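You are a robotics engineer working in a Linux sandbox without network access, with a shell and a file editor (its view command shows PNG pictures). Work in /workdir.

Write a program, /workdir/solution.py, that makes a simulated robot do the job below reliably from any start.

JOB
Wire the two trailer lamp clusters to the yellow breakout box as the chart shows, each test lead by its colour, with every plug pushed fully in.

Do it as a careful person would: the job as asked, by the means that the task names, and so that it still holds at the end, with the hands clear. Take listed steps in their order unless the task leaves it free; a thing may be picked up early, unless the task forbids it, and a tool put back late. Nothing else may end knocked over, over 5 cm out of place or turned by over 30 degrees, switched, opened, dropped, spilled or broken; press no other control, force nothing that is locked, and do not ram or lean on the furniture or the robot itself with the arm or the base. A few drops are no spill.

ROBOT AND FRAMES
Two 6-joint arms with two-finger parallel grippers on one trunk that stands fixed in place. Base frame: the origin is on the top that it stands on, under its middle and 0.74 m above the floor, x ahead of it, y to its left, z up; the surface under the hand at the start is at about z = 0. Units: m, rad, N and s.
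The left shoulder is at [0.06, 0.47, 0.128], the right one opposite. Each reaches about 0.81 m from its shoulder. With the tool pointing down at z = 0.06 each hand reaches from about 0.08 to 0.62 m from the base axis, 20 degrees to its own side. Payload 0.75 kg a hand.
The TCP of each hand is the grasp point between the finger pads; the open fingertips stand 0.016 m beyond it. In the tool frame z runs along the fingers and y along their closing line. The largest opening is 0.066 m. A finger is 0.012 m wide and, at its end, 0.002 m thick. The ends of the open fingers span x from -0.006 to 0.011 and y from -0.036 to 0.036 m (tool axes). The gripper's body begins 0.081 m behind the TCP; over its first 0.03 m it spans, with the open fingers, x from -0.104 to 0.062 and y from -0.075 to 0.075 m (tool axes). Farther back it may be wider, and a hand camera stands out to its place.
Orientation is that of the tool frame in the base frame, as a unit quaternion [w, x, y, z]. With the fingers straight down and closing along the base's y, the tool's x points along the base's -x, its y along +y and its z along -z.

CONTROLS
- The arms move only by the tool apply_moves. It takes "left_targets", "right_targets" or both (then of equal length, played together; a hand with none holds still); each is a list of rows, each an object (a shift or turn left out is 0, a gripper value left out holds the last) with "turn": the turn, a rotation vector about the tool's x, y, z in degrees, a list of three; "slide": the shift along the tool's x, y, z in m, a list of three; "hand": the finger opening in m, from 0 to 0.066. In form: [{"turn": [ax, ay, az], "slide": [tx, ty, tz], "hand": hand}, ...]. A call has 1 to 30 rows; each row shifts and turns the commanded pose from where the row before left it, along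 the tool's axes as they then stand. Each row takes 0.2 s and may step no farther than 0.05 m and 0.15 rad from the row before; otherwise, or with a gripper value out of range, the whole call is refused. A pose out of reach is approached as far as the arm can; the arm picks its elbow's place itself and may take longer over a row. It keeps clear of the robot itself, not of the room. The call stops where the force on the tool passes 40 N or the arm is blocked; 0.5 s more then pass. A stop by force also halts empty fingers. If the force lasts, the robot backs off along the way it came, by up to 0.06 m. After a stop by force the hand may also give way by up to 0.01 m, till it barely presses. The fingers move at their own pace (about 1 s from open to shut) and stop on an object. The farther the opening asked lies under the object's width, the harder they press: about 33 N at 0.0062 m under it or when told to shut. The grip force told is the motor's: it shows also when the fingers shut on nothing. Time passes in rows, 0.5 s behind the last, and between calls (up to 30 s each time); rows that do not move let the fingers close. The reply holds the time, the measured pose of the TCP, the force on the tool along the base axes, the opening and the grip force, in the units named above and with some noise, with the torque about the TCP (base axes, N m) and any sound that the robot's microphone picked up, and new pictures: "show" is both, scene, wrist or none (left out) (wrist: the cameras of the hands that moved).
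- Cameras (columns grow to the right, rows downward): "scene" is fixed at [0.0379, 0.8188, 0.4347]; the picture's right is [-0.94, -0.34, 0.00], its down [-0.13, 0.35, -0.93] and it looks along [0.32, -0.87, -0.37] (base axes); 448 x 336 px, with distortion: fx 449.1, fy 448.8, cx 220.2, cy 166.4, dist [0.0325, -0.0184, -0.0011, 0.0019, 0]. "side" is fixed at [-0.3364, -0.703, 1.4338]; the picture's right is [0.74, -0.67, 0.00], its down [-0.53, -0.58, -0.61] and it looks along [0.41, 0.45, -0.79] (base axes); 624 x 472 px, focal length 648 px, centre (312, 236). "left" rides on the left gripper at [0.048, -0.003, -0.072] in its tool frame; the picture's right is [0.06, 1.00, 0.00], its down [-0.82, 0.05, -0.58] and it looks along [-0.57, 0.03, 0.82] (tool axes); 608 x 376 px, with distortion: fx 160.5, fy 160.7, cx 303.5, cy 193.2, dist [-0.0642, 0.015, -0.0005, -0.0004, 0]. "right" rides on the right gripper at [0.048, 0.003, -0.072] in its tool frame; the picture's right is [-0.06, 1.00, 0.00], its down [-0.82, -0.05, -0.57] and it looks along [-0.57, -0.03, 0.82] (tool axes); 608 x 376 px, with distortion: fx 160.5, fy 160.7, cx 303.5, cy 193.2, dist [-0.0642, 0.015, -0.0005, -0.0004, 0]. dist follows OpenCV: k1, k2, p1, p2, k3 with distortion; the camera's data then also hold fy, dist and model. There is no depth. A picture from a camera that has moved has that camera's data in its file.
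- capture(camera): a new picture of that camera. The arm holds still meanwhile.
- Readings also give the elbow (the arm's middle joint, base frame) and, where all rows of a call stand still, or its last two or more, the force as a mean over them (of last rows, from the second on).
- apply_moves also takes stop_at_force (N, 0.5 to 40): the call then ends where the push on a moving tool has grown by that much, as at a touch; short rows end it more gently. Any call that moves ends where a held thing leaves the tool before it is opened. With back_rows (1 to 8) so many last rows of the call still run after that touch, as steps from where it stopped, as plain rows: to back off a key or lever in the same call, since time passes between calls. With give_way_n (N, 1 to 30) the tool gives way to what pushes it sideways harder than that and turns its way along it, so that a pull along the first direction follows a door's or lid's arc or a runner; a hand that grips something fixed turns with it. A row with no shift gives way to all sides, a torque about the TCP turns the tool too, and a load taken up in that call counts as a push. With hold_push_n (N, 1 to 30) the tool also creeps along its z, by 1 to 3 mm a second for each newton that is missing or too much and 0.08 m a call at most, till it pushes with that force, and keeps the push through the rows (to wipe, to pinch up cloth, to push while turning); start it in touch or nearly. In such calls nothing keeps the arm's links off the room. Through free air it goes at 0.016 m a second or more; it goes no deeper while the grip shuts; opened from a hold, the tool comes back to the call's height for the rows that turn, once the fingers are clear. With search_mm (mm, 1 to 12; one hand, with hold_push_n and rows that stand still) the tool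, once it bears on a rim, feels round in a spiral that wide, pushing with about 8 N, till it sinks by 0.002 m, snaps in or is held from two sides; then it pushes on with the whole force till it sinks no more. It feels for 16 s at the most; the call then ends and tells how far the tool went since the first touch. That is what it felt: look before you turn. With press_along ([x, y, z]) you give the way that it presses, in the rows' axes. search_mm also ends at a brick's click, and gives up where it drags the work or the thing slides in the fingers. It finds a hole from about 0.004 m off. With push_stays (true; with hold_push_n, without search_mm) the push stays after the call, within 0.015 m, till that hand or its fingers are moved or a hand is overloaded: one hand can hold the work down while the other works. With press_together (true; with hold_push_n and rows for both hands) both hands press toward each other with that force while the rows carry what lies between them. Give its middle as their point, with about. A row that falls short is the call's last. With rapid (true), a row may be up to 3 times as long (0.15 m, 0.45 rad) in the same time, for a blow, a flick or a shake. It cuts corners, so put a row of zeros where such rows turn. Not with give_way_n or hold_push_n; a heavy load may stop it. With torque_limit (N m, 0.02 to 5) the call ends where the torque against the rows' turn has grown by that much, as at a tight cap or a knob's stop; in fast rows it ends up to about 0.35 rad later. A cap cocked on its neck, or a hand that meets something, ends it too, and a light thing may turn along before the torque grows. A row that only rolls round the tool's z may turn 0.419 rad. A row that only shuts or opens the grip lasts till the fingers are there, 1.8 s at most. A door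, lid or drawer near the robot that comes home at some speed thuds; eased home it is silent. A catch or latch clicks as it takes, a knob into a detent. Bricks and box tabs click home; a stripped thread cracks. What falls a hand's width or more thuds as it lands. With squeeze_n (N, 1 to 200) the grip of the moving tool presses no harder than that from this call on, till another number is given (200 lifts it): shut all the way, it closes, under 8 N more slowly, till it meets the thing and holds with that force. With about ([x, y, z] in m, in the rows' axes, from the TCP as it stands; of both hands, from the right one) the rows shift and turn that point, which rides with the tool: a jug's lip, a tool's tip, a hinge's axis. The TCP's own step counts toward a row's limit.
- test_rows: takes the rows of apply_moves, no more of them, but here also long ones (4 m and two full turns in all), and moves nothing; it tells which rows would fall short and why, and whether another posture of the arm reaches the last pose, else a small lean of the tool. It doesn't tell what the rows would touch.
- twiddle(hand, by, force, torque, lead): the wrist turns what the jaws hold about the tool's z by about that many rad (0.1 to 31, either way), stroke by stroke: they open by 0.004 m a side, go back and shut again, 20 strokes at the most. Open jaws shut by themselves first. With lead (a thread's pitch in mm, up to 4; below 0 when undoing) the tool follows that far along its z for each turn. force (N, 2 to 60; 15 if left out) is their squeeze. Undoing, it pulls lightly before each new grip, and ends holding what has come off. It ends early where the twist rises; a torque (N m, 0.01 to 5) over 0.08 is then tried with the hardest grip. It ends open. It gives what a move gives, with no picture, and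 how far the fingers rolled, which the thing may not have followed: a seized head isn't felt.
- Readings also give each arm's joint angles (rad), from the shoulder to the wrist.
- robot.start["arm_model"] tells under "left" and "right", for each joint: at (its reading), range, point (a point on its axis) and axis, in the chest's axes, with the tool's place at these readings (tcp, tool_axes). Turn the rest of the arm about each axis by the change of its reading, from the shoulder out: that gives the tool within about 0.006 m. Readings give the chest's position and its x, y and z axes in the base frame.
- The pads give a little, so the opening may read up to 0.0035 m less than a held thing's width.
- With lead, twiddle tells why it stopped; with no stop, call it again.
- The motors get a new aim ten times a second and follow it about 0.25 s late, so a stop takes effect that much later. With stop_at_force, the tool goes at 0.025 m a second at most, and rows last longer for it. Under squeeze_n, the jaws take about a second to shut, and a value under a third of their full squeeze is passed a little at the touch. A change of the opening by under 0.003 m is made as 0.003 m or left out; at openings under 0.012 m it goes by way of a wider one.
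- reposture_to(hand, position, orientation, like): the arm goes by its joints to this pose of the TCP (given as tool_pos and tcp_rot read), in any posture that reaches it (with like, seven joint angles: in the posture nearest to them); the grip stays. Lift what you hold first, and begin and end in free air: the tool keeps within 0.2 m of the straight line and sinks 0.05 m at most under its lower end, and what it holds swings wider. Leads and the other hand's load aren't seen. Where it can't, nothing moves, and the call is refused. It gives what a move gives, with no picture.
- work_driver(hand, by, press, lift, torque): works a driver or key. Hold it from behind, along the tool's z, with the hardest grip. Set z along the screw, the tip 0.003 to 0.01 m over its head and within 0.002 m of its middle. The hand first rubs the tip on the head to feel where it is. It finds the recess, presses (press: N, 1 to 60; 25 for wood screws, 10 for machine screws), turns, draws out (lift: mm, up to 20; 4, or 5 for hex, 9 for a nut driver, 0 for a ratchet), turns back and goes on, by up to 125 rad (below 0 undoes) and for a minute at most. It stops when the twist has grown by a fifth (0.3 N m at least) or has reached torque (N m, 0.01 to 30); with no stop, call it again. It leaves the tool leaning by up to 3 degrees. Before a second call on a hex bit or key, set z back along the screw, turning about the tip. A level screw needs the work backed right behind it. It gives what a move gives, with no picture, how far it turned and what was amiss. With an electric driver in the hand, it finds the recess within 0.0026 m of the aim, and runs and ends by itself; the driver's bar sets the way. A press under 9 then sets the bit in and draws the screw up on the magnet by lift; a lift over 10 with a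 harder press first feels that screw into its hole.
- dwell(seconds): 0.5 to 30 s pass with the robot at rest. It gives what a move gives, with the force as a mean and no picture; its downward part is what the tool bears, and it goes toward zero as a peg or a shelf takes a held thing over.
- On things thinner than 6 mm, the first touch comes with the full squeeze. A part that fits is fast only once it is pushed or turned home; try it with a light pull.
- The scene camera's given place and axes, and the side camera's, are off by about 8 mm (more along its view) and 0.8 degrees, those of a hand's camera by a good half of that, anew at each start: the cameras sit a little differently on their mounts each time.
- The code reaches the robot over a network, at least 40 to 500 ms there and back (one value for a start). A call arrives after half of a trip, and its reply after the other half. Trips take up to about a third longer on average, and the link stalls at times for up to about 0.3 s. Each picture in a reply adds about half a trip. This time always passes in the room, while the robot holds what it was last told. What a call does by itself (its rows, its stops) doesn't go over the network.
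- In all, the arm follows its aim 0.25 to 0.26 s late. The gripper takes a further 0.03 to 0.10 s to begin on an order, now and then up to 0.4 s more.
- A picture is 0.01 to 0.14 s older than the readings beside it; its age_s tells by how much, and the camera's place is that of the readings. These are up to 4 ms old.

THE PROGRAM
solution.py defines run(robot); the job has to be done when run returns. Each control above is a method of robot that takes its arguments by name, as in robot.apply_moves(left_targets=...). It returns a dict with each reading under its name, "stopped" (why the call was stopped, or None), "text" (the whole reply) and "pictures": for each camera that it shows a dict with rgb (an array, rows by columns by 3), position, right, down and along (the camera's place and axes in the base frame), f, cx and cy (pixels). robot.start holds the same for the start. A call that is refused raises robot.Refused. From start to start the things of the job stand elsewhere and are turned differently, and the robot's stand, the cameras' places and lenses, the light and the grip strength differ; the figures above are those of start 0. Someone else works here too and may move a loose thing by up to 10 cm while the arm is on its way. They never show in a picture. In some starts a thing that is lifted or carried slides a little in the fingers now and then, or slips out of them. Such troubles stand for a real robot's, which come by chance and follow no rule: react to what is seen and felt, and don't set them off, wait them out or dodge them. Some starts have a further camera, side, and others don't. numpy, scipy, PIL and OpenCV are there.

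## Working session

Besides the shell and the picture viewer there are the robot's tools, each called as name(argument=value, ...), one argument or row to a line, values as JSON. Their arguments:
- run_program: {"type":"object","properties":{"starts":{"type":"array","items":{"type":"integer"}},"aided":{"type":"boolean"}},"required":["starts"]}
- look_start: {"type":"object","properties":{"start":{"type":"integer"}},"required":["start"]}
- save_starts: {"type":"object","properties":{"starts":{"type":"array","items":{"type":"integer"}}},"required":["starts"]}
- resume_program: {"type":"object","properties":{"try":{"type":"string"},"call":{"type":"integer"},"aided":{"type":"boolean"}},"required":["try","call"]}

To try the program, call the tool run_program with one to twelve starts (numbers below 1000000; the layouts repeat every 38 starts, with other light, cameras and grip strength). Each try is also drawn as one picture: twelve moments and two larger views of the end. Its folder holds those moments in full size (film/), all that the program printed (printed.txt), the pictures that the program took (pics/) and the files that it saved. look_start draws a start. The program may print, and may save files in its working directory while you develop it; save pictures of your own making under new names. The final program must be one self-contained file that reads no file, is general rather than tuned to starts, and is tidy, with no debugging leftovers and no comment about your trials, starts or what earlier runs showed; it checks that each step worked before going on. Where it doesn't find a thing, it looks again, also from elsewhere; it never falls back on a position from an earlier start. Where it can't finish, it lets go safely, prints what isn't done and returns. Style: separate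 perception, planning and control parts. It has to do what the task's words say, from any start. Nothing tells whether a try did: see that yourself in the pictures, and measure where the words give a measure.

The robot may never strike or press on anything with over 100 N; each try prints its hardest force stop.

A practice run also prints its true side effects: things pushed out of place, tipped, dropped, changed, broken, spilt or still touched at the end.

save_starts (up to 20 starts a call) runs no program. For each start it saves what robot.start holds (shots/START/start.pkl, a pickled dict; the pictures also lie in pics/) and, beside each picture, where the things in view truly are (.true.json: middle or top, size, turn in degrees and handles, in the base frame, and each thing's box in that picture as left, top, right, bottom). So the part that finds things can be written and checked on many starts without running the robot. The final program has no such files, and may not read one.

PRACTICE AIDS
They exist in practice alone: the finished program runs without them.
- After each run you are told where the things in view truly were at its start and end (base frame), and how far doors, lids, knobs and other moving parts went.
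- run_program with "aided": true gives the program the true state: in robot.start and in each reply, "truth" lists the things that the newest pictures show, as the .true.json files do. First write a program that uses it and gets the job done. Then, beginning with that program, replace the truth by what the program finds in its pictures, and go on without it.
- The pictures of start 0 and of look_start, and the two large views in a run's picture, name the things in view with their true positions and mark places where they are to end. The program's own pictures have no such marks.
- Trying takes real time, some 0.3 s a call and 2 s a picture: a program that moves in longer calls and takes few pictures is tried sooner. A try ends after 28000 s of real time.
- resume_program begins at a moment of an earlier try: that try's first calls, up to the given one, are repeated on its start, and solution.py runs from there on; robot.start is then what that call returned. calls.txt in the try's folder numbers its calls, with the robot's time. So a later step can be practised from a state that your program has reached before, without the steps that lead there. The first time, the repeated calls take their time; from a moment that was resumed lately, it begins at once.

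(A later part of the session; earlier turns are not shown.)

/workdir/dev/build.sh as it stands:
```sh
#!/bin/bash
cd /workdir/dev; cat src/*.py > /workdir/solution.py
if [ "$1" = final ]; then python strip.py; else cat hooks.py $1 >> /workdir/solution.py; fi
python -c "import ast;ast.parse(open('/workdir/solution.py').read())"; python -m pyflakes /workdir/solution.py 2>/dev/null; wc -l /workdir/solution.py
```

```bash
cd /workdir/dev; cat src/8_job.py
```

```text
# ======================================================================================
# The work: looking
# ======================================================================================

CLEAR_HEIGHT = 0.095

# Views of the bench: distance before the box, lean of the fingers (degrees), distance of each hand from the middle, height.
BENCH_VIEWS = ((0.125, 30, 0.125, 0.2), (0.17, 8, 0.17, 0.2), (0.24, 0, 0.22, 0.2), (0.14, 15, 0.27, 0.19),
               (0.13, 15, 0.11, 0.16), (0.29, -5, 0.13, 0.2))

# Low views of the units that show the arms' errors as they are in a grip: distance before the box, to the left, lean, yaw.
SLANT_VIEWS = ((0.16, -0.07, 45, -80), (0.115, 0, 30, -55), (0.17, 0, 40, 0), (0.115, 0, 10, 55), (0.16, 0.07, 45, 80))


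def note(*words):
    pass


def raised(arm, height=CLEAR_HEIGHT):
    """The tool's pose drawn back along its fingers till it clears the plugs and cords."""
    tool = arm.tool
    return backed(tool, max(0.0, height - tool[2, 3]) / max(0.5, -tool[2, 2]))


def withdrawn(arm):
    """The tool's pose drawn back so far that a cord looped over a finger slides off. Moved sideways, the finger would pull at it."""
    goals = (raised(arm, height) for height in (0.21, 0.18, 0.15, 0.12))
    return next((goal for goal in goals if goal[0, 3] > 0.12 and arm.model.follow(arm.joints, goal) is not None), raised(arm))


def parked(arm):
    return pose(tilted(5 * DEG), [0.24, 0.02 + 0.41 * arm.side, 0.26])


def facing(unit, left, back=0.085, roll=0.0):
    """The tool's pose for a close look at a unit's face, at a distance to the left of its middle."""
    return unit.frame @ pose(turn([-roll, 0, 0]) @ tilted(45 * DEG), [-back, left, 0.115])


class Lookout:
    """Takes the hands' cameras where they have to look, and keeps the scene up to date."""

    def __init__(self, rig, scene):
        self.rig, self.scene, self.arms = rig, scene, rig.arms

    def look_from(self, goals):
        self.rig.move({arm: [raised(arm), goal] for arm, goal in zip(self.arms, goals)}, opening=WIDE_OPEN, look=True)
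        return [arm.view for arm in self.arms]

    def recover(self):
        """Ties the command of each arm that was stopped to a known pose again."""
        for arm in self.arms:
            if arm.adrift:
                self.rig.move({arm: [withdrawn(arm)]})
                self.rig.anchor(arm, pose(tilted(15 * DEG), arm.tool[:3, 3] + [0, 0, 0.04]))

    def calibrate_cameras(self):
        """Finds where the cameras sit on the hands, from how they see the fingers."""
        for arm in self.arms:
            self.rig.anchor(arm, pose(tilted(0), [0.24, 0.24 * arm.side, 0.22]))
        fits = {arm: [] for arm in self.arms}
        for x, y in ((0.22, 0.225), (0.2, 0.17), (0.25, 0.2)):
            shots = {arm: [] for arm in self.arms}
            for opening in (WIDE_OPEN, NARROW_OPEN):
                self.rig.move({arm: [pose(tilted(-25 * DEG), [x, 0.025 + y * arm.side, 0.12])] for arm in self.arms}, opening=opening)
                self.rig.drive({arm: [] for arm in self.arms}, look=True)
                for arm in self.arms:
                    shots[arm].append((arm.opening, arm.view.rgb))
            for arm in self.arms:
                fits[arm].append(fit_mount(arm.lens, arm.mount, shots[arm]))
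                note("mount", arm.name, fits[arm][-1][1])
            best = {arm: max(fits[arm], key=lambda fit: fit[1]) for arm in self.arms}
            if all(agreement > 0.8 for _, agreement in best.values()):
                break
        for arm in self.arms:
            arm.mount = best[arm][0]

    def first_sightings(self, x, y):
        """Looks for the units anywhere ahead. Returns the views and what they show."""
        units, sightings = self.scene.units, []
        views = self.look_from([pose(tilted(45 * DEG), [x, y + 0.13 * arm.side, 0.15]) for arm in self.arms])
        for view in views:
            for unit in (units["box"], units[view.arm.name]):
                _, in_camera = search_face(view, unit, rolls=(-6, -3, 0, 3, 6), rise=40)
                seen = sight_marks(view, unit, in_camera, 8, least=0.6)
                note("search", view.arm.name, unit.name, len(seen), (view.camera @ in_camera)[:3, 3])
                if len(seen) >= 4:
                    unit.frame = flat(*(view.camera @ in_camera)[:2, 3])
                    sightings += seen
        if {s.unit.name for s in sightings} != set(units) or len({id(s.view) for s in sightings}) < 2:
            raise Mishap("a unit is not in view")
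        if np.diff([unit.frame[1, 3] for unit in units.values()]).max() > -0.1:
            raise Mishap("one unit was mistaken for another")
        return views, sightings

    def close_views(self):
        """Close views of all sockets."""
        left, box, right = (self.scene.units[name] for name in ("left", "box", "right"))
        return self.look_from([facing(left, 0), facing(box, -0.08)]) + self.look_from([facing(box, 0.05), facing(right, 0)])

    def slant_views(self):
        """Views of the units from as many of the slant poses as the arms can take."""
        x, y = self.scene.units["box"].frame[:2, 3]
        views = []
        for back, left, tilt, yaw in SLANT_VIEWS:
            goals = [pose(tilted(tilt * DEG, yaw * DEG), [x - back, y + left + 0.15 * arm.side, 0.1]) for arm in self.arms]
            try:
                views += self.look_from([goal if arm.model.reaches(goal) else parked(arm) for arm, goal in zip(self.arms, goals)])
            except Mishap:
                self.recover()
        return views

    def survey_from(self, x, y):
        """Finds the units, and from them the errors of the arms' readings. Returns whether all sightings fit together."""
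        for arm in self.arms:
            arm.model.errors = 0 * arm.model.errors
        views, first = self.first_sightings(x, y)
        calibrate(first)
        for more, reach in ((self.close_views, 12), (self.slant_views, 12), (list, 4)):
            views += more()
            sightings = [s for view, unit in product(views, self.scene.units.values())
                         for s in sight_marks(view, unit, inverse(view.camera) @ unit.frame, reach)]
            calibrate(sightings or first)
        misfits = np.array([np.linalg.norm(s.view.project(apply(s.unit.frame, s.point)) - s.pixel) for s in sightings])
        note("calibrated", len(sightings), np.sum(misfits < 1), [(*u.frame[:2, 3], heading(u.frame) / DEG) for u in self.scene.units.values()])
        return np.sum(misfits < 1) > max(50, 0.85 * len(misfits))

    def survey(self):
        for x, y in ((0.29, 0.035), (0.26, 0.09), (0.26, -0.02), (0.31, 0.05), (0.24, 0.035)):
            with suppress(Mishap):
                self.recover()
                if self.survey_from(x, y):
                    return
        raise Mishap("the box and the lamp clusters were not found")

    def follow_units(self, views):
        """Checks that the units still stand where they did, and looks for those that don't."""
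        scene = self.scene
        for unit in scene.units.values():
            counts = [track_unit(view, unit, unit.frame, 10, [0.004, 0.004, 0.002, 0.03], scene.seated)[1] for view in views]
            if sum(counts) >= 2:
                continue
            middle = scene.units["box"].frame[:3, 3]
            for back in (0.2, 0.16):
                goals = [pose(tilted(45 * DEG), [middle[0] - back, middle[1] + 0.13 * arm.side, 0.16]) for arm in self.arms]
                found = (find_moved_unit(view, unit, scene.seated) for view in self.look_from(goals))
                frame = next((frame for frame in found if frame is not None), None)
                note("refind", unit.name, counts, None if frame is None else (frame - unit.frame)[:2, 3] / MM)
                if frame is not None:
                    unit.frame = flat(*frame[:2, 3], heading(frame))
                    break

    def find_plugs(self):
        """Looks at the bench from more and more places, till all loose plugs are seen well."""
        scene = self.scene
        scene.benches, found = [], []
        for index, (back, tilt, spread, height) in enumerate(BENCH_VIEWS):
            x, y = scene.units["box"].frame[:2, 3]
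            views = self.look_from([pose(tilted(tilt * DEG), [x - back, y + spread * arm.side, height]) for arm in self.arms])
            if index == 0:
                self.follow_units(views)
            for view in views:
                bench = BenchView(view, scene.obstacles(3 * MM))
                scene.benches.append(bench)
                found += [plug for colour in CHART if scene.open_sockets(colour) for plug in bench.plugs(colour)]
            scene.take_in(found)
            if index > 0 and sum(plug.score > 0.62 for plug in scene.plugs) + len(scene.seated) == len(COLOUR_OF):
                break
        note("plugs", index + 1, [(p.colour[:3], *np.round(p.place * 100), round(heading(p.frame) / DEG), p.score) for p in scene.plugs])

    def check_sockets(self):
        """Reopens each socket whose ring is in plain view, for no plug is in it."""
        scene = self.scene
        self.follow_units(self.close_views())
        for view, unit in product(self.close_views(), scene.units.values()):
            frame, agreed = track_unit(view, unit, unit.frame, 10, [0.006, 0.006, 0.002, 0.05], scene.seated)
            marks = [s.mark for s in sight_marks(view, unit, inverse(view.camera) @ frame, 3, least=0.69)] if agreed >= 2 else []
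            note("EMPTY" if any(kind == "ring" and (unit.name, label) in scene.seated for kind, label in marks) else "full", unit.name, agreed)
            scene.seated -= {(unit.name, label) for kind, label in marks if kind == "ring"}


# ======================================================================================
# The work: handling a plug
# ======================================================================================

# The openings between which the fingers stop on a plug's body alone, on its strain relief or cord, and across its edges.
BODY_WIDTHS, CORD_WIDTHS, EDGE_WIDTHS = (10 * MM, 13.3 * MM), (0.8 * MM, 7 * MM), (15.4 * MM, 17.5 * MM)

# How far ahead and above a plug may have slipped in the fingers, and how far askew it may meet its socket.
MOST_SLIP = np.array([7.5 * MM, 6 * MM, 7.5 * DEG])

# Seconds in which a dangling lead's swing dies down.
SWING_TIME = 12

# Where the pin is aimed, left of and above the socket's middle, at each try.
AIMS = np.array([(0, -0.3), (0, -1.8), (-1.8, -0.3), (1.8, -0.3), (0, 1.6)]) * MM

# The command gains so much on the reading only where the pin has met something.
TOUCH_LEAD = 2.5 * MM

# Turning the pin breaks its friction, so that it creeps in under less force than would slide a unit along the bench.
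FIRST_FORCE, SAFE_FORCE, MOST_FORCE = 5, 9, 17
MOST_STROKES, MOST_SLIDE = 90, 22 * MM


class Handling:
    """Carries out one step."""

    def __init__(self, rig, planner, step):
        self.rig, self.planner, self.scene, self.step = rig, planner, planner.scene, replace(step)
        self.arm, self.colour, self.holding = step.arm, step.plug.colour, False

    def perform(self):
        """A plug that could only be taken by its cord, or did not get to its goal, is laid down again."""
        snagged = False
        try:
            self.step.grip = self.planner.clear_grip(self.step, self.hover())
            self.pick()
            if self.step.lift_clear:
                self.lift_clear()
            if self.step.spot is not None:
                self.lay(self.step.spot, self.rig.carry)
            elif not self.step.grip.back:
                self.seat()
        except Snag:
            snagged = True
            raise
        finally:
            self.finish(snagged)

    def finish(self, snagged):
        """Leaves the hand empty and clear."""
        try:
            if self.holding and self.arm.opening > CORD_WIDTHS[0]:
                self.put_down(snagged)
        finally:
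            if self.arm.opening < NARROW_OPEN - 4 * MM:
                self.rig.set_opening(self.arm, NARROW_OPEN)
            self.rig.carry(self.arm, [withdrawn(self.arm)])

    def put_down(self, snagged):
        """Lays the plug on a free spot near the hand or, if a cord doesn't let it get there, where it came from."""
        step = self.step
        found = None if snagged else self.planner.free_spot(step, self.arm.tool[1, 3])
        note("aside", found and (found[0], found[1][:2, 3]))
        if found:
            with suppress(Mishap):
                self.lay(found[1], self.rig.carry)
        if self.holding:
            origin = step.plug.frame @ flat(-0.01, 0, step.grip.twist - step.grip.shut.twist)
            self.lay(origin, lambda arm, goals: self.rig.move({arm: goals}), run_up=0.02)

    def hover(self):
        """Goes to just over the plug and finds it anew from there. Returns what is seen of the bench."""
        arm, step = self.arm, self.step
        goals = {other: [parked(other)] for other in self.rig.arms if other is not arm}
        for _ in range(4):
            above = backed(step.grip.on(step.plug.frame), HOVER)
            self.rig.move({**goals, arm: [backed(above, 0.03), above]}, look=True)
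            bench = BenchView(arm.view, self.scene.obstacles(3 * MM))
            seen = step.plug if step.grip.tows else bench.find_again(step.plug)
            note("hover", seen and (seen.score, (seen.place - step.plug.place) / MM, wrap(heading(seen.frame) - heading(step.plug.frame)) / DEG))
            if seen is None or not self.planner.can_grip(arm, seen.frame, step.grip, 0.8 * LEAST_SLACK):
                break
            gap, step.plug, goals = difference(seen.frame, step.plug.frame), seen, {}
            if np.linalg.norm(gap[:3]) < 12 * MM and abs(gap[5]) < 12 * DEG:
                return bench
        raise Mishap(f"the {self.colour} plug was not where it could be gripped")

    def pick(self):
        """Comes down with the fingers together, so that no other cord gets between them, and opens them just over the bench."""
        arm, rig, plug, grip = self.arm, self.rig, self.step.plug, self.step.grip
        tool = moved(grip.on(plug.frame), [0, 0, 0 if grip.back else len(self.scene.failed_grips(plug)) % 2 * 2 * MM])
        heel, upward = apply(tool, FINGER_HEEL), tool[:3, 2] / tool[2, 2]
        rig.move({arm: [backed(tool, HOVER - 5 * MM)]}, opening=2 * MM)
        rig.move({arm: [backed(tool, 0.043)]})
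        rig.steer(arm, FINGER_HEEL, [heel + rise * MM * upward for rise in (22, 14)])
        rig.set_opening(arm, grip.opening)
        rig.steer(arm, FINGER_HEEL, [heel + rise * MM * upward for rise in (6, 0)])
        short = apply(arm.tool, FINGER_HEEL) - heel
        note("down", grip.back / MM, short / MM)
        rig.drive({arm: [moved(arm.command, [0, 0, max(short[2], 0) + MM])]})
        rig.set_opening(arm, 0.0)
        note("grip", arm.opening / MM)
        if CORD_WIDTHS[0] < arm.opening < CORD_WIDTHS[1]:
            self.step.grip = replace(grip, back=grip.back or 20 * MM)
        elif not BODY_WIDTHS[0] < arm.opening < BODY_WIDTHS[1]:
            self.holding = EDGE_WIDTHS[0] < arm.opening < EDGE_WIDTHS[1]
            raise Mishap(f"the grip on the {self.colour} plug is not clean")
        self.holding = True

    def lift_clear(self):
        """Draws the lead straight up, out from under the cords that lie on it, and lands its other plug pin first.

        Carried off sideways, it would hook those cords."""
        arm, rig = self.arm, self.rig
        way, last = way_aloft(arm, self.scene.front), over_landing(arm, self.step.mate)
        rig.carry(arm, way if way[-1][2, 3] > HANGING else way + [last])
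        note("aloft", arm.tool[:3, 3], difference(arm.command, arm.reading) / MM, arm.force)
        rig.glide(arm, last)
        rig.rest(SWING_TIME)
        rig.glide(arm, moved(last, [0, 0, HANGING - ALOFT]))
        note("touch", arm.tool[:3, 3])
        rig.glide(arm, moved(last, [PAID_OUT - HANGING, 0, PAID_OUT - ALOFT]))
        note("landed", arm.tool[:3, 3])
        self.scene.topmost = self.colour

    def arc_to(self, goal):
        """Poses that lift the plug and take it to a goal, high enough that its cord sweeps no other lead along."""
        start = raised(self.arm)
        gap = difference(goal, start)
        top = moved(start, gap[:3] / 2, gap[3:] / 2)
        top[2, 3] = np.clip(0.07 + 0.45 * np.linalg.norm(gap[:2]), top[2, 3], 0.17)
        return [start, top, goal]

    def lay(self, spot, move, run_up=0.08):
        """Lays the plug down going forward, so that its cord trails straight behind it; backward if it hangs by its cord."""
        arm, grip = self.arm, self.step.grip
        tool = moved(grip.shut.on(spot), [0, 0, 2 * MM])
        slope = np.array([0, 0, 0.06]) - (12 * MM - grip.back if grip.back > 20 * MM else run_up) * spot[:3, 0]
        move(arm, self.arc_to(moved(tool, slope)) + [moved(tool, 0.4 * slope)])
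        self.rig.steer(arm, np.zeros(3), [tool[:3, 3] + share * slope for share in (0.15, 0)])
        self.rig.set_opening(arm, NARROW_OPEN)
        self.holding = False

    def check_hold(self, unit, left):
        """Looks at the plug against the bench before its socket. Returns the pose in the tool's frame by which to aim it."""
        arm, held = self.arm, inverse(self.step.grip.shut.on(np.eye(4)))
        for aside in (0, 0.03, -0.025):
            self.rig.carry(arm, self.arc_to(unit.frame @ pose(tilted(5 * DEG), [-0.14, left + aside * arm.side, 0.1])), look=True)
            slip = measure_hold(arm.view, self.colour, held)
            note("hold", arm.opening / MM, None if slip is None else slip / [MM, MM, DEG])
            if slip is None or arm.opening < BODY_WIDTHS[0]:
                continue
            askew = self.planner.pitch_left(self.step, slip[2])
            if np.all(np.abs([*slip[:2], askew]) < MOST_SLIP):
                return slipped(held, *slip) @ pose(turn([0, askew, 0]), PIN_TIP) @ pose(place=-PIN_TIP)
        raise Mishap(f"the {self.colour} plug is not held well")

    def sight_unit(self, unit, left):
        """The pose of the socket's unit as this arm sees it from close by."""
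        arm = self.arm
        for aside, back in ((0, 0.085), (0.025, 0.1), (-0.025, 0.1)):
            self.rig.carry(arm, [facing(unit, left + aside * arm.side, back, self.step.rolls[0])], look=True)
            frame, agreed = track_unit(arm.view, unit, unit.frame, 10, [0.006, 0.006, 0.002, 0.03], self.scene.seated)
            note("locate", agreed, (frame - unit.frame)[:3, 3] / MM, (heading(frame) - heading(unit.frame)) / DEG)
            if agreed >= (2 if aside else 3):
                unit.frame = flat(*frame[:2, 3], heading(frame))
                return frame
        raise Mishap(f"the {unit.name} unit was not where it had been")

    def aim(self, unit, frame, held, offset):
        """Lines the pin up with the socket and takes a last look past the plug. Returns the point to steer its tip to."""
        arm, rig, tip = self.arm, self.rig, apply(held, PIN_TIP)
        socket, way = unit.sockets[self.step.socket[1]], frame[:3, 0]
        touching = rolled(frame @ pose(place=socket - PIN_TIP), self.step.rolls[0]) @ inverse(held)
        rig.carry(arm, [moved(touching, [0, 0, 8 * MM] - back * way) for back in (0.062, 0.042)])
        rig.steer(arm, tip, [apply(frame, socket) - back * MM * way for back in (31, 23)], touching[:3, :3], look=True)
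        half = np.array([HALF_BODY, HALF_WIDTH, HALF_WIDTH]) + 0.5 * MM
        arm.view.hide(arm.view.clear, arm.tool @ held, -half, half)
        found, _ = track_unit(arm.view, unit, frame, 5, [0.001, 0.003, 0.003, 0.002], self.scene.seated)
        note("near", (found - frame)[:3, 3] / MM, (apply(arm.tool, tip) - apply(frame, socket)) / MM)
        return apply(found, socket + [0, *offset])

    def enter(self, tip, mouth, way):
        """Steers the pin's tip into the socket's mouth, or till it meets something sooner. Returns the push from there on."""
        arm, rig = self.arm, self.rig
        rig.steer(arm, tip, [mouth - back * MM * way for back in (15, 9)])
        touch = arm.lead(tip) @ way + TOUCH_LEAD
        for back in (5, 4, 3.3, 2.6):
            rig.steer(arm, tip, [mouth - back * MM * way])
            error = apply(arm.tool, tip) - mouth
            if arm.lead(tip) @ way > touch or np.linalg.norm(np.cross(error, way)) < 0.7 * MM:
                break
        note("aim", back, error / MM, (arm.lead(tip) @ way - touch) / MM)
        if arm.lead(tip) @ way < touch:
            rig.steer(arm, tip, [mouth + MM * way])
        return Push(rig, arm, tip, way, max(arm.lead(tip) @ way - touch, 0))

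    def wriggle_in(self, push, start):
        """Rolls the plug to and fro, with just the force that keeps it creeping in, till it snaps home or gets nowhere."""
        stroke = self.step.rolls[1] - self.step.rolls[0]
        force, depths = FIRST_FORCE, []
        push.press(3, 0.0)
        push.press(force, 0.0)
        self.trace = [f"{start / MM:.1f}"]  # note
        for index in range(MOST_STROKES):
            depths.append(start + push.advance)
            self.trace.append(f"{force:.0f}:{depths[-1] / MM:.1f}" if index % 2 == 0 else "")  # note
            if SEATED_SOUND in self.rig.heard:
                return
            if index >= 2 and index % 2 == 0:
                missed = index >= 4 and depths[-1] < min(1 + index / 2, 5) * MM
                if missed or depths[-1] > PIN + MOST_SLIDE or index >= 12 and depths[-1] - depths[-13] < 0.6 * MM:
                    return
                gain = depths[-1] - depths[-3]
                force += 1 if gain < 0.8 * MM else -1 if gain > 2 * MM else 0
                force = np.clip(force, FIRST_FORCE, MOST_FORCE if depths[-1] < PIN + 3 * MM else SAFE_FORCE)
            push.press(force, (index + 1) % 2 * stroke)

    def wriggle_out(self, push, start):
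        stroke = self.step.rolls[1] - self.step.rolls[0]
        for index in range(MOST_STROKES // 2):
            if start + push.advance < 3 * MM:
                break
            push.press(-min(FIRST_FORCE + index / 2, MOST_FORCE), stroke - push.roll)

    def push_home(self, push, start):
        """Pushes the plug in from a depth till it snaps home. If it doesn't, draws it out again and returns False."""
        self.rig.heard.discard(SEATED_SOUND)
        with suppress(Mishap):
            self.wriggle_in(push, start)
        note("push", " ".join(w for w in getattr(self, "trace", []) if w), f"{(start + push.advance) / MM:.1f}", "SNAP" if "snap" in self.rig.heard else "MISS")
        if SEATED_SOUND not in self.rig.heard:
            self.wriggle_out(push, start)
            return False
        self.holding = False
        self.scene.seated.add(self.step.socket)
        push.press(0, push.roll)
        return True

    def seat(self):
        """A pin that meets the unit sooner than it should is farther from the camera than it looked; other misses shift the aim."""
        unit = self.scene.units[self.step.socket[0]]
        left = unit.sockets[self.step.socket[1]][1]
        offsets, longer = list(AIMS), 0.0
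        for _ in AIMS:
            held = along_sight(self.arm, self.check_hold(unit, left), longer)
            frame = self.sight_unit(unit, left)
            mouth, way = self.aim(unit, frame, held, offsets[0]), frame[:3, 0]
            push = self.enter(apply(held, PIN_TIP), mouth, way)
            depth = (push.start - mouth) @ way
            note("depth", depth / MM, longer / MM)
            if self.push_home(push, max(depth, -MM)):
                return
            if depth < -TOUCH_LEAD:
                longer = min(longer - depth, MOST_SLIP[0])
            else:
                offsets.pop(0)
            self.rig.carry(self.arm, [moved(self.arm.tool, [0, 0, 5 * MM] - 0.035 * way)])
        raise Mishap(f"the {self.colour} plug did not go into its socket")


# ======================================================================================
# The work: the whole job
# ======================================================================================

MOST_STEPS = 100


class Job:
    def __init__(self, robot):
        self.rig = Rig(robot)
        self.arms = self.rig.arms
        self.scene = Scene([arm.model.shoulder for arm in self.arms])
        self.planner, self.lookout = Planner(self.scene, self.arms), Lookout(self.rig, self.scene)

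    @property
    def done(self):
        return len(self.scene.seated) == len(COLOUR_OF)

    def next_plug(self):
        """Moves one plug. Returns False if there is none that can be moved."""
        self.lookout.find_plugs()
        step = self.planner.next_step()
        if step is None:
            return False
        note("STEP", step.plug.colour, step.arm.name, step.socket, step.plug.place, heading(step.plug.frame) / DEG, (step.grip.tilt / DEG, step.grip.twist / DEG, step.grip.back), step.rolls / DEG if step.spot is None else ("to", step.spot[:2, 3]), step.cost, self.scene.clutter(step.plug), step.lift_clear and step.mate[:2, 3])
        try:
            Handling(self.rig, self.planner, step).perform()
        except Mishap:
            self.scene.failures.append(step)
            raise
        self.scene.failures = [failure for failure in self.scene.failures if failure.plug.colour != step.plug.colour]
        return True

    def wire(self):
        idle = 0
        for _ in range(MOST_STEPS):
            try:
                self.lookout.recover()
                if self.done or PULLED_SOUND in self.rig.heard:
                    self.lookout.check_sockets()
                    self.rig.heard.clear()
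                if self.done or idle == 2:
                    return
                idle = 0 if self.next_plug() else idle + 1
            except Mishap as mishap:
                note("MISHAP", mishap)
                print(f"Trying anew: {mishap}.")

    def work(self):
        try:
            self.lookout.calibrate_cameras()
            self.lookout.survey()
            self.wire()
            self.rig.move({arm: [raised(arm), parked(arm)] for arm in self.arms}, opening=WIDE_OPEN)
        except Mishap as mishap:
            print(f"Stopped: {mishap}.")
        for socket, colour in COLOUR_OF.items():
            if socket not in self.scene.seated:
                print(f"Not done: no {colour} plug is seated in {socket[1]} of the {socket[0]} unit.")


def run(robot):
    Job(robot).work()
```

```bash
cd /workdir/dev; cat hooks.py an.py lib.py x_red.py x_snag.py d1.py d2.py d5.py ends.py; ls /workdir; ls /workdir/runs 2>/dev/null | tail -30
```

```text
# ---- dev hooks
import pickle as _pk, time as _time
_LOG=[]; _NOTES=[]; _N=[0]; _JOB=[None]; _T=[0]
def _fmt(w):
    if isinstance(w,(float,np.floating)): return '%.3g'%w
    if isinstance(w,(np.ndarray,list,tuple)): return '('+','.join(_fmt(x) for x in w)+')'
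    return str(w)
def note(*words):
    _NOTES.append((_N[0],_T[0],[str(w) if isinstance(w,Exception) else w for w in words])); open('notes.txt','a').write('%d t%.0f '%(_N[0],_T[0])+' '.join(_fmt(w) for w in words)+'\n')
    if words[0] in('landed',) and _SHOTS: _JOB[0].rig.robot.capture(camera='scene')
_SHOTS=True
class _Spy:
    def __init__(s,r): s._r=r; s.start=r.start; s.Refused=r.Refused; _LOG.append(dict(name='start',reply=r.start))
    def __getattr__(s,name):
        def call(**kw):
            r=getattr(s._r,name)(**kw); _N[0]+=1; _T[0]=r.get('time_s',_T[0])
            e=dict(name=name,n=_N[0],kw={k:v for k,v in kw.items() if not k.endswith('targets')},reply={k:v for k,v in r.items() if k!='pictures'})
            e['pics']={c:cv2.imencode('.png',p['rgb'])[1] for c,p in r.get('pictures',{}).items()}
            j=_JOB[0]
            if j: e['cmd']={a.name:a.command.copy() for a in j.arms}; e['units']={n:u.frame for n,u in j.scene.units.items()}; e['seated']=set(j.scene.seated); e['cal']={a.name:(a.mount,a.model.errors) for a in j.arms}
            _LOG.append(e)
            if r.get('heard') and 'snap' not in str(r['heard']): note('HEARD',r['heard'])
            if r.get('stopped'): note('STOPPED',r['stopped'])
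            return r
        return call
_init=Job.__init__
def _init2(s,robot): _init(s,robot); _JOB[0]=s
Job.__init__=_init2
_run=run
def run(robot):
    t=_time.process_time()
    try: _run(_Spy(robot))
    finally:
        _pk.dump((_LOG,_NOTES),open('log2.pkl','wb'))
        c=lambda k:sum(n[2][0]==k for n in _NOTES)
        print('seated',len(_JOB[0].scene.seated),'steps',c('STEP'),'pushes',c('push'),'mishaps',c('MISHAP'),'calls',_N[0],'t',_T[0],'cpu %.0f'%(_time.process_time()-t))
def restore(robot,name,n):
    L,N=_pk.load(open(f'/workdir/runs/{name}/log2.pkl','rb')); e=[x for x in L if x.get('n')==n][0]; now=robot.start; robot.start=L[0].get('first',L[0]['reply'])
    if not robot.start['pictures']: robot.start=_pk.load(open('/workdir/runs/015_start2/log2.pkl','rb'))[0][0]['reply']
    job=Job(robot); _N[0]=n; _LOG[0]['first']=robot.start
    for a in job.arms: a.update(now); a.mount,a.model.errors=e['cal'][a.name]; a.command=e['cmd'][a.name]
    for k,u in job.scene.units.items(): u.frame=e['units'][k]
    job.scene.seated=set(e['seated']); return job
def truth(*names): return [(t['name'][:3],np.round(np.array(t['centre'])*1e3).tolist(),t['yaw'],t['tilt']) for t in _LOG[-1]['reply'].get('truth',[]) if t['name'].split()[0] in names and t['name'].endswith('plug') and t['centre'][2]>0.02]
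def restart(robot,start,seated,frames):
    now=robot.start; robot.start=_pk.load(open(f'/workdir/shots/{start}/start.pkl','rb')); job=Job(robot); _LOG[0]['first']=robot.start
    for a in job.arms: a.update(now); a.command=a.reading
    job.scene.seated=set(seated); look=job.lookout; look.recover(); look.calibrate_cameras(); units=job.scene.units
    for u,f in zip(units.values(),frames): u.frame=flat(f[0],f[1],f[2]*DEG)
    x,y=frames[1][:2]; first=[]
    views=look.look_from([pose(tilted(45*DEG),[x-0.14,y+0.11*a.side,0.15]) for a in job.arms])
    for v in views: first+=sight_marks(v,units['box'],search_face(v,units['box'],rolls=(-6,-3,0,3,6),rise=40)[1],8,seated,least=0.6)
    calibrate(first)
    for more,reach in ((look.close_views,12),(look.slant_views,12),(list,4)):
        views+=more(); s=[s for v,u in product(views,units.values()) for s in sight_marks(v,u,inverse(v.camera)@u.frame,reach,seated)]; calibrate(s)
    note('calibrated',len(s),[(*u.frame[:2,3],heading(u.frame)/DEG) for u in units.values()])
    return job
def wired(*colours): return {s for c in colours for s in CHART[c]}
from common import *
import lib,types,sys
S=lib.build('1234567'); from sol import *
np.set_printoptions(precision=1,suppress=True,linewidth=200)
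class Run:
    def __init__(s,name):
        s.L,s.N=pickle.load(open(f'/workdir/runs/{name}/log2.pkl','rb')); s.st=s.L[0].get('first',s.L[0]['reply']); s.A={h:Arm(s.st,h) for h in('left','right')}
    def arm(s,n,h):
        a=s.A[h]; e=s.L[n]; a.update(e['reply']); a.mount,a.model.errors=e['cal'][h]; a.command=e['cmd'][h]; return a
    def view(s,n,h): return View(s.arm(n,h),cv2.imdecode(s.L[n]['pics'][h],1))
    def rgb(s,n,h): return cv2.imdecode(s.L[n]['pics'][h],1)[::-1,::-1].copy()
    def scene(s,n):
        sc=Scene([a.model.shoulder for a in s.A.values()]); sc.seated=s.L[n]['seated']
        for k,u in sc.units.items(): u.frame=s.L[n]['units'][k]
        return sc
    def truth(s,n,name): return [t for t in s.L[n]['reply'].get('truth',[]) if t['name']==name]
    def step(s,n): return [x[2] for x in s.N if x[0]<=n and x[2][0]=='STEP'][-1]
    def notes(s,k): return [x for x in s.N if x[2][0]==k]
def rv(A,B): return Rotation.from_matrix(A[:3,:3]@B[:3,:3].T).as_rotvec()/DEG
def tag(im,t): cv2.putText(im,str(t),(5,18),0,0.6,(255,0,255),2); return im
def show(R,items,cols=2,box=None,z=1):
    o=[]
    for n,h in items:
        im=R.rgb(n,h)
        if box: im=im[box[1]:box[3],box[0]:box[2]]
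        o.append(tag(cv2.resize(im,None,fx=z,fy=z,interpolation=cv2.INTER_CUBIC),f'{n}{h[0]}'))
    save('a',grid(o,cols))
import glob,types,sys
def build(parts='12345'):
    src=''.join(open(f).read() for f in sorted(glob.glob('/workdir/dev/src/*.py')) if f.split('/')[-1][0] in parts)
    m=types.ModuleType('sol'); sys.modules['sol']=m; open('/tmp/sol_lib.py','w').write(src); exec(compile(src,'/tmp/sol_lib.py','exec'),m.__dict__); return m
def _run(robot):
    job=restart(robot,1020,set(COLOUR_OF)-{('right','STOP')},[(0.43,0.353,3),(0.399,0.15,0),(0.402,-0.058,-6)])
    job.lookout.find_plugs()
    for b in job.scene.benches: print([(p.place.round(3),round(heading(p.frame)/DEG),round(p.score,2)) for p in b.plugs('red',least=0.3)])
    print(job.planner.next_step())
_SHOTS=False
_lift=Handling.lift_clear
def _lift2(s):
    rig=s.rig; other=[a for a in rig.arms if a is not s.arm][0]; y=s.arm.tool[1,3]
    rig.move({other:[pose(tilted(55*DEG,60*DEG*s.arm.side),[0.24,y-0.22*s.arm.side,0.15])]})
    drive=rig.drive
    def d2(c,**kw):
        drive(c,**kw)
        if s.arm in c:
            rig.robot.capture(camera=other.name); note('stage',s.arm.tool[:3,3],s.arm.force,[(t[0],t[1]) for t in truth(*CHART) if abs(t[1][2]-36)>1])
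    glide=rig.glide
    def g2(*a):
        rig.drive=drive; rig.glide=glide; rig.move({other:[parked(other)]}); glide(*a)
    rig.drive=d2; rig.glide=g2
    try: _lift(s)
    finally: rig.drive=drive; rig.glide=glide; rig.move({other:[parked(other)]})
Handling.lift_clear=_lift2
MOST_STEPS=5
def _run(robot):
    job=restart(robot,1018,wired('yellow','blue','green','black','red'),[(0.45,0.258,5),(0.45,0.052,0),(0.45,-0.153,0)])
    job.wire()
from an import *
S=lib.build('12345678'); from sol import *
np.set_printoptions(precision=3)
st=start(32); arms=[Arm(st,h) for h in('left','right')]
sc=Scene([a.model.shoulder for a in arms]); print(sc.shoulders)
sc.units['box'].frame=flat(0.399,0.15); sc.units['left'].frame=flat(0.43,0.353,3*DEG); sc.units['right'].frame=flat(0.402,-0.058,-6*DEG)
pl=Planner(sc,arms)
for seated in ({('box','54')},set(COLOUR_OF)-{('right','STOP')}):
    sc.seated=seated
    for a in arms:
        for g in SEATING_GRIPS[:2]:
            out=[]
            for rolls in WRIGGLES*a.side:
                tools=[g.shut.on(rolled(sc.seat(('right','STOP')),r)) for r in rolls]
                out.append([(round(a.model.slack(t)/MM),round(clearance(apply(t,gripper_points(2*HALF_WIDTH)),sc.obstacles(without='right'))/MM),None if a.model.solve(t) is None else round(a.model.solve(t)[4],2)) for t in tools])
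            print(a.name,round(g.tilt/DEG),pl.rolls_for(a,('right','STOP'),g),str(out).replace('np.float64',''))
    sc.plugs=[Plug('red',flat(0.262,-0.059,-25*DEG,HALF_WIDTH),0.8)]
    s=pl.next_step(); print(s and (s.arm.name,s.grip,s.rolls,s.spot))
import glob,re,collections
over={'brown':['black','yellow','blue'],'blue':['red','green','brown'],'yellow':['blue','black'],'green':['red','brown'],'black':['yellow'],'red':['green']}
T=collections.Counter(); C=collections.Counter()
for f in sorted(glob.glob('../runs/03[789]_*/notes.txt')+glob.glob('../runs/04[0-3]_*/notes.txt')):
    order=[]; cur=None; sn=collections.Counter()
    for l in open(f):
        w=l.split()
        if w[2]=='STEP':
            cur=w[3]
            if cur not in order: order.append(cur)
        if w[2]=='MISHAP' and 'caught' in l: sn[cur]+=1
    s=''
    for i,c in enumerate(order):
        k=sum(o in order[:i] for o in over[c]); T[c,k]+=1; C[c,k]+=sn[c]>0; s+=f' {c[:3]}{k}'+(f'!{sn[c]}' if sn[c] else '')
    if '!' in s: print(f.split('/')[2],s)
for k in sorted(T): print(k,C[k],'/',T[k])
from an import *
R=Run(sys.argv[1])
np.set_printoptions(precision=1,suppress=True,linewidth=220,formatter={'float':lambda x:'%5.1f'%x})
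last=None
for x in R.notes('stage'):
    n=x[0]-1; e=R.L[n]; h='left'; a=R.arm(n,h); r=e['reply']; J=a.model.forward(a.joints)[1]
    tau=J.T@np.r_[r[h+'_force'],r[h+'_torque']]
    dq=a.joints-last if last is not None else 0*a.joints; last=a.joints
    print(n,a.tool[:3,3]*100,'F',np.array(a.force),'tau',tau,'dq',dq/DEG,'lev',J[2,1:4]*100,[(t[0],t[1][2]) for t in x[2][3] if t[0]!='bro'][:2])
import sys
from common import *
o=[]
for d in sorted(glob.glob(f'/workdir/runs/{sys.argv[1]}_*')):
    f=sorted(glob.glob(d+'/pics/*_left.png')+glob.glob(d+'/pics/*_right.png'),key=lambda p:(int(os.path.basename(p).split('_')[0]),p))[-4:]
    for p in (f[0],f[2],f[1],f[3]):
        im=cv2.imread(p)[::-1,::-1,::-1][170:330,129:479].copy(); cv2.putText(im,d.split('start')[-1],(5,18),0,0.6,(255,0,255),2); o.append(im)
save('a',grid(o,4))
dev
pics
runs
shots
solution.py
start0
view
043_start71
043_start72
044_start1000
044_start1001
044_start1002
044_start1003
044_start1004
044_start1005
044_start1006
044_start1007
046_start1003
047_start1008
047_start1009
047_start1010
047_start1011
047_start1012
047_start1013
047_start1014
047_start1015
048_start1016
048_start1017
048_start1018
048_start1019
048_start1020
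048_start1021
048_start1022
048_start1023
050_start1020
051_start1020
052_start1018
```

```bash
cd /workdir/dev; ./build.sh final; cat d4.py; cat ../runs/051_start1020/notes.txt; cat ../runs/051_start1020/printed.txt; cat common.py; ls ../runs/*/log2.pkl
```

```text
1949 /workdir/solution.py
from an import *
R=Run('051_start1020'); o=[]
LUT=np.uint8([(128,128,128),(255,255,255),(0,0,0),(0,0,255),(0,200,0),(255,220,0),(140,70,20),(255,0,0)])
for n in (19,20,21,22,23,24):
  for h in ('right',):
    v=R.view(n,h); b=BenchView(v,R.scene(n).obstacles(3*MM)); x,y=np.round(v.project(np.array([0.262,-0.059,0.007]))).astype(int)
    c=lambda im:cv2.resize(cv2.getRectSubPix(im,(80,60),(float(x)-0.5,float(y)-0.5))[::-1,::-1],None,fx=4,fy=4,interpolation=cv2.INTER_NEAREST)
    o+=[tag(c(v.rgb),n),c(LUT[b.codes])]
    p=(v.image[y-1:y+2,x-1:x+2].reshape(-1,3).mean(0)+8)/(b.bench_colour+8); l=np.log(p); print(n,b.bench_colour,x,y,'%.2f %.2f %.2f'%(l[0]-l[1],l[2]-l[1],l[1]))
save('a',grid(o,4)); print(R.truth(20,'red plug'))
10 t1702 mount left 0.904
10 t1702 mount right 0.868
18 t1744 calibrated 108 ((0.435,0.348,2.57),(0.402,0.146,-0.508),(0.403,-0.0629,-6.26))
24 t1770 plugs 6 ()
[]
[(array([ 0.324, -0.287]), 93, 0.61), (array([ 0.336, -0.282]), 132, 0.61)]
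[]
[(array([ 0.334, -0.281]), 148, 0.62)]
[]
[(array([ 0.24 , -0.372]), 60, 0.53), (array([ 0.261, -0.06 ]), -29, 0.35)]
[]
[(array([ 0.256, -0.402]), 47, 0.62), (array([ 0.233, -0.406]), 147, 0.59), (array([ 0.382, -0.328]), -40, 0.59), (array([ 0.363, -0.348]), -64, 0.59), (array([ 0.327, -0.278]), 46, 0.59), (array([ 0.235, -0.37 ]), -159, 0.56)]
[(array([ 0.267, -0.061]), -66, 0.33)]
[(array([ 0.336, -0.282]), 126, 0.58)]
[]
[]
None
seated 11 steps 0 pushes 0 mishaps 0 calls 24 t 1769.6 cpu 27
import pickle, json, numpy as np, cv2, glob, os
def start(i): return pickle.load(open(f'/workdir/shots/{i}/start.pkl','rb'))
def truth(i):
    out={}
    L=[]
    for f in glob.glob(f'/workdir/shots/{i}/pics/*.true.json'):
        for t in json.load(open(f))['things']:
            k=(t['name'],tuple(t['centre']) if 'centre' in t else None)
            if k not in out: out[k]=t
    return list(out.values())
def save(name,rgb,s=1,interp=cv2.INTER_CUBIC):
    if s!=1: rgb=cv2.resize(rgb,None,fx=s,fy=s,interpolation=interp)
    cv2.imwrite(f'/workdir/view/{name}.png',rgb[...,::-1] if rgb.ndim==3 else rgb)
def grid(ims,cols):
    h=max(i.shape[0] for i in ims); w=max(i.shape[1] for i in ims)
    rows=(len(ims)+cols-1)//cols
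    o=np.zeros((rows*h,cols*w,3),np.uint8)
    for k,i in enumerate(ims):
        if i.ndim==2: i=np.dstack([i]*3)
        o[k//cols*h:k//cols*h+i.shape[0],k%cols*w:k%cols*w+i.shape[1]]=i
    return o
def load(run):
    d=glob.glob(f'/workdir/runs/{run:03d}_*')[0]
    return pickle.load(open(d+'/log.pkl','rb'))
def crop(L,i,c,x0,y0,w,h,s):
    im=L[i][2]['pictures'][c]['rgb']
    if c in('left','right'): im=im[::-1,::-1]
    im=cv2.resize(im[y0:y0+h,x0:x0+w],None,fx=s,fy=s,interpolation=cv2.INTER_CUBIC); cv2.putText(im,f'{i}{c}',(5,20),0,0.7,(255,0,255),2); return im
../runs/016_start2/log2.pkl
../runs/017_start2/log2.pkl
../runs/018_start2/log2.pkl
../runs/019_start2/log2.pkl
../runs/020_start2/log2.pkl
../runs/021_start2/log2.pkl
../runs/022_start2/log2.pkl
../runs/023_start2/log2.pkl
../runs/024_start2/log2.pkl
../runs/025_start2/log2.pkl
../runs/026_start2/log2.pkl
../runs/027_start2/log2.pkl
../runs/028_start2/log2.pkl
../runs/030_start20/log2.pkl
../runs/031_start2/log2.pkl
../runs/032_start2/log2.pkl
../runs/032_start20/log2.pkl
../runs/032_start22/log2.pkl
../runs/032_start26/log2.pkl
../runs/032_start32/log2.pkl
../runs/032_start9/log2.pkl
../runs/034_start22/log2.pkl
../runs/034_start34/log2.pkl
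../runs/036_start3/log2.pkl
../runs/041_start36/log2.pkl
../runs/050_start1020/log2.pkl
../runs/051_start1020/log2.pkl
../runs/052_start1018/log2.pkl
```

```bash
cd /workdir/dev; python d4.py
```

```text
19 [229.3 194.3 150.2] 224 20 0.13 -0.20 -0.63
20 [217.  184.3 143.6] 285 126 -0.12 -0.27 -0.25
21 [251.4 216.  171.1] 322 180 0.38 -0.19 -0.57
22 [214.5 182.2 139.5] 362 84 0.31 -0.16 -0.62
23 [211.9 177.3 135.6] 222 92 0.51 -0.05 -0.82
24 [232.7 198.9 155.9] 274 215 0.34 -0.19 -0.49
[{'name': 'red plug', 'centre': [0.262, -0.059, 0.007], 'size': [0.013, 0.013, 0.052], 'yaw': 65.0, 'tilt': 90, 'foot_top_z': [0.0, 0.013]}, {'name': 'red plug', 'centre': [0.387, 0.133, 0.036], 'size': [0.013, 0.013, 0.052], 'yaw': -90.0, 'tilt': 90, 'foot_top_z': [0.027, 0.044]}]
```

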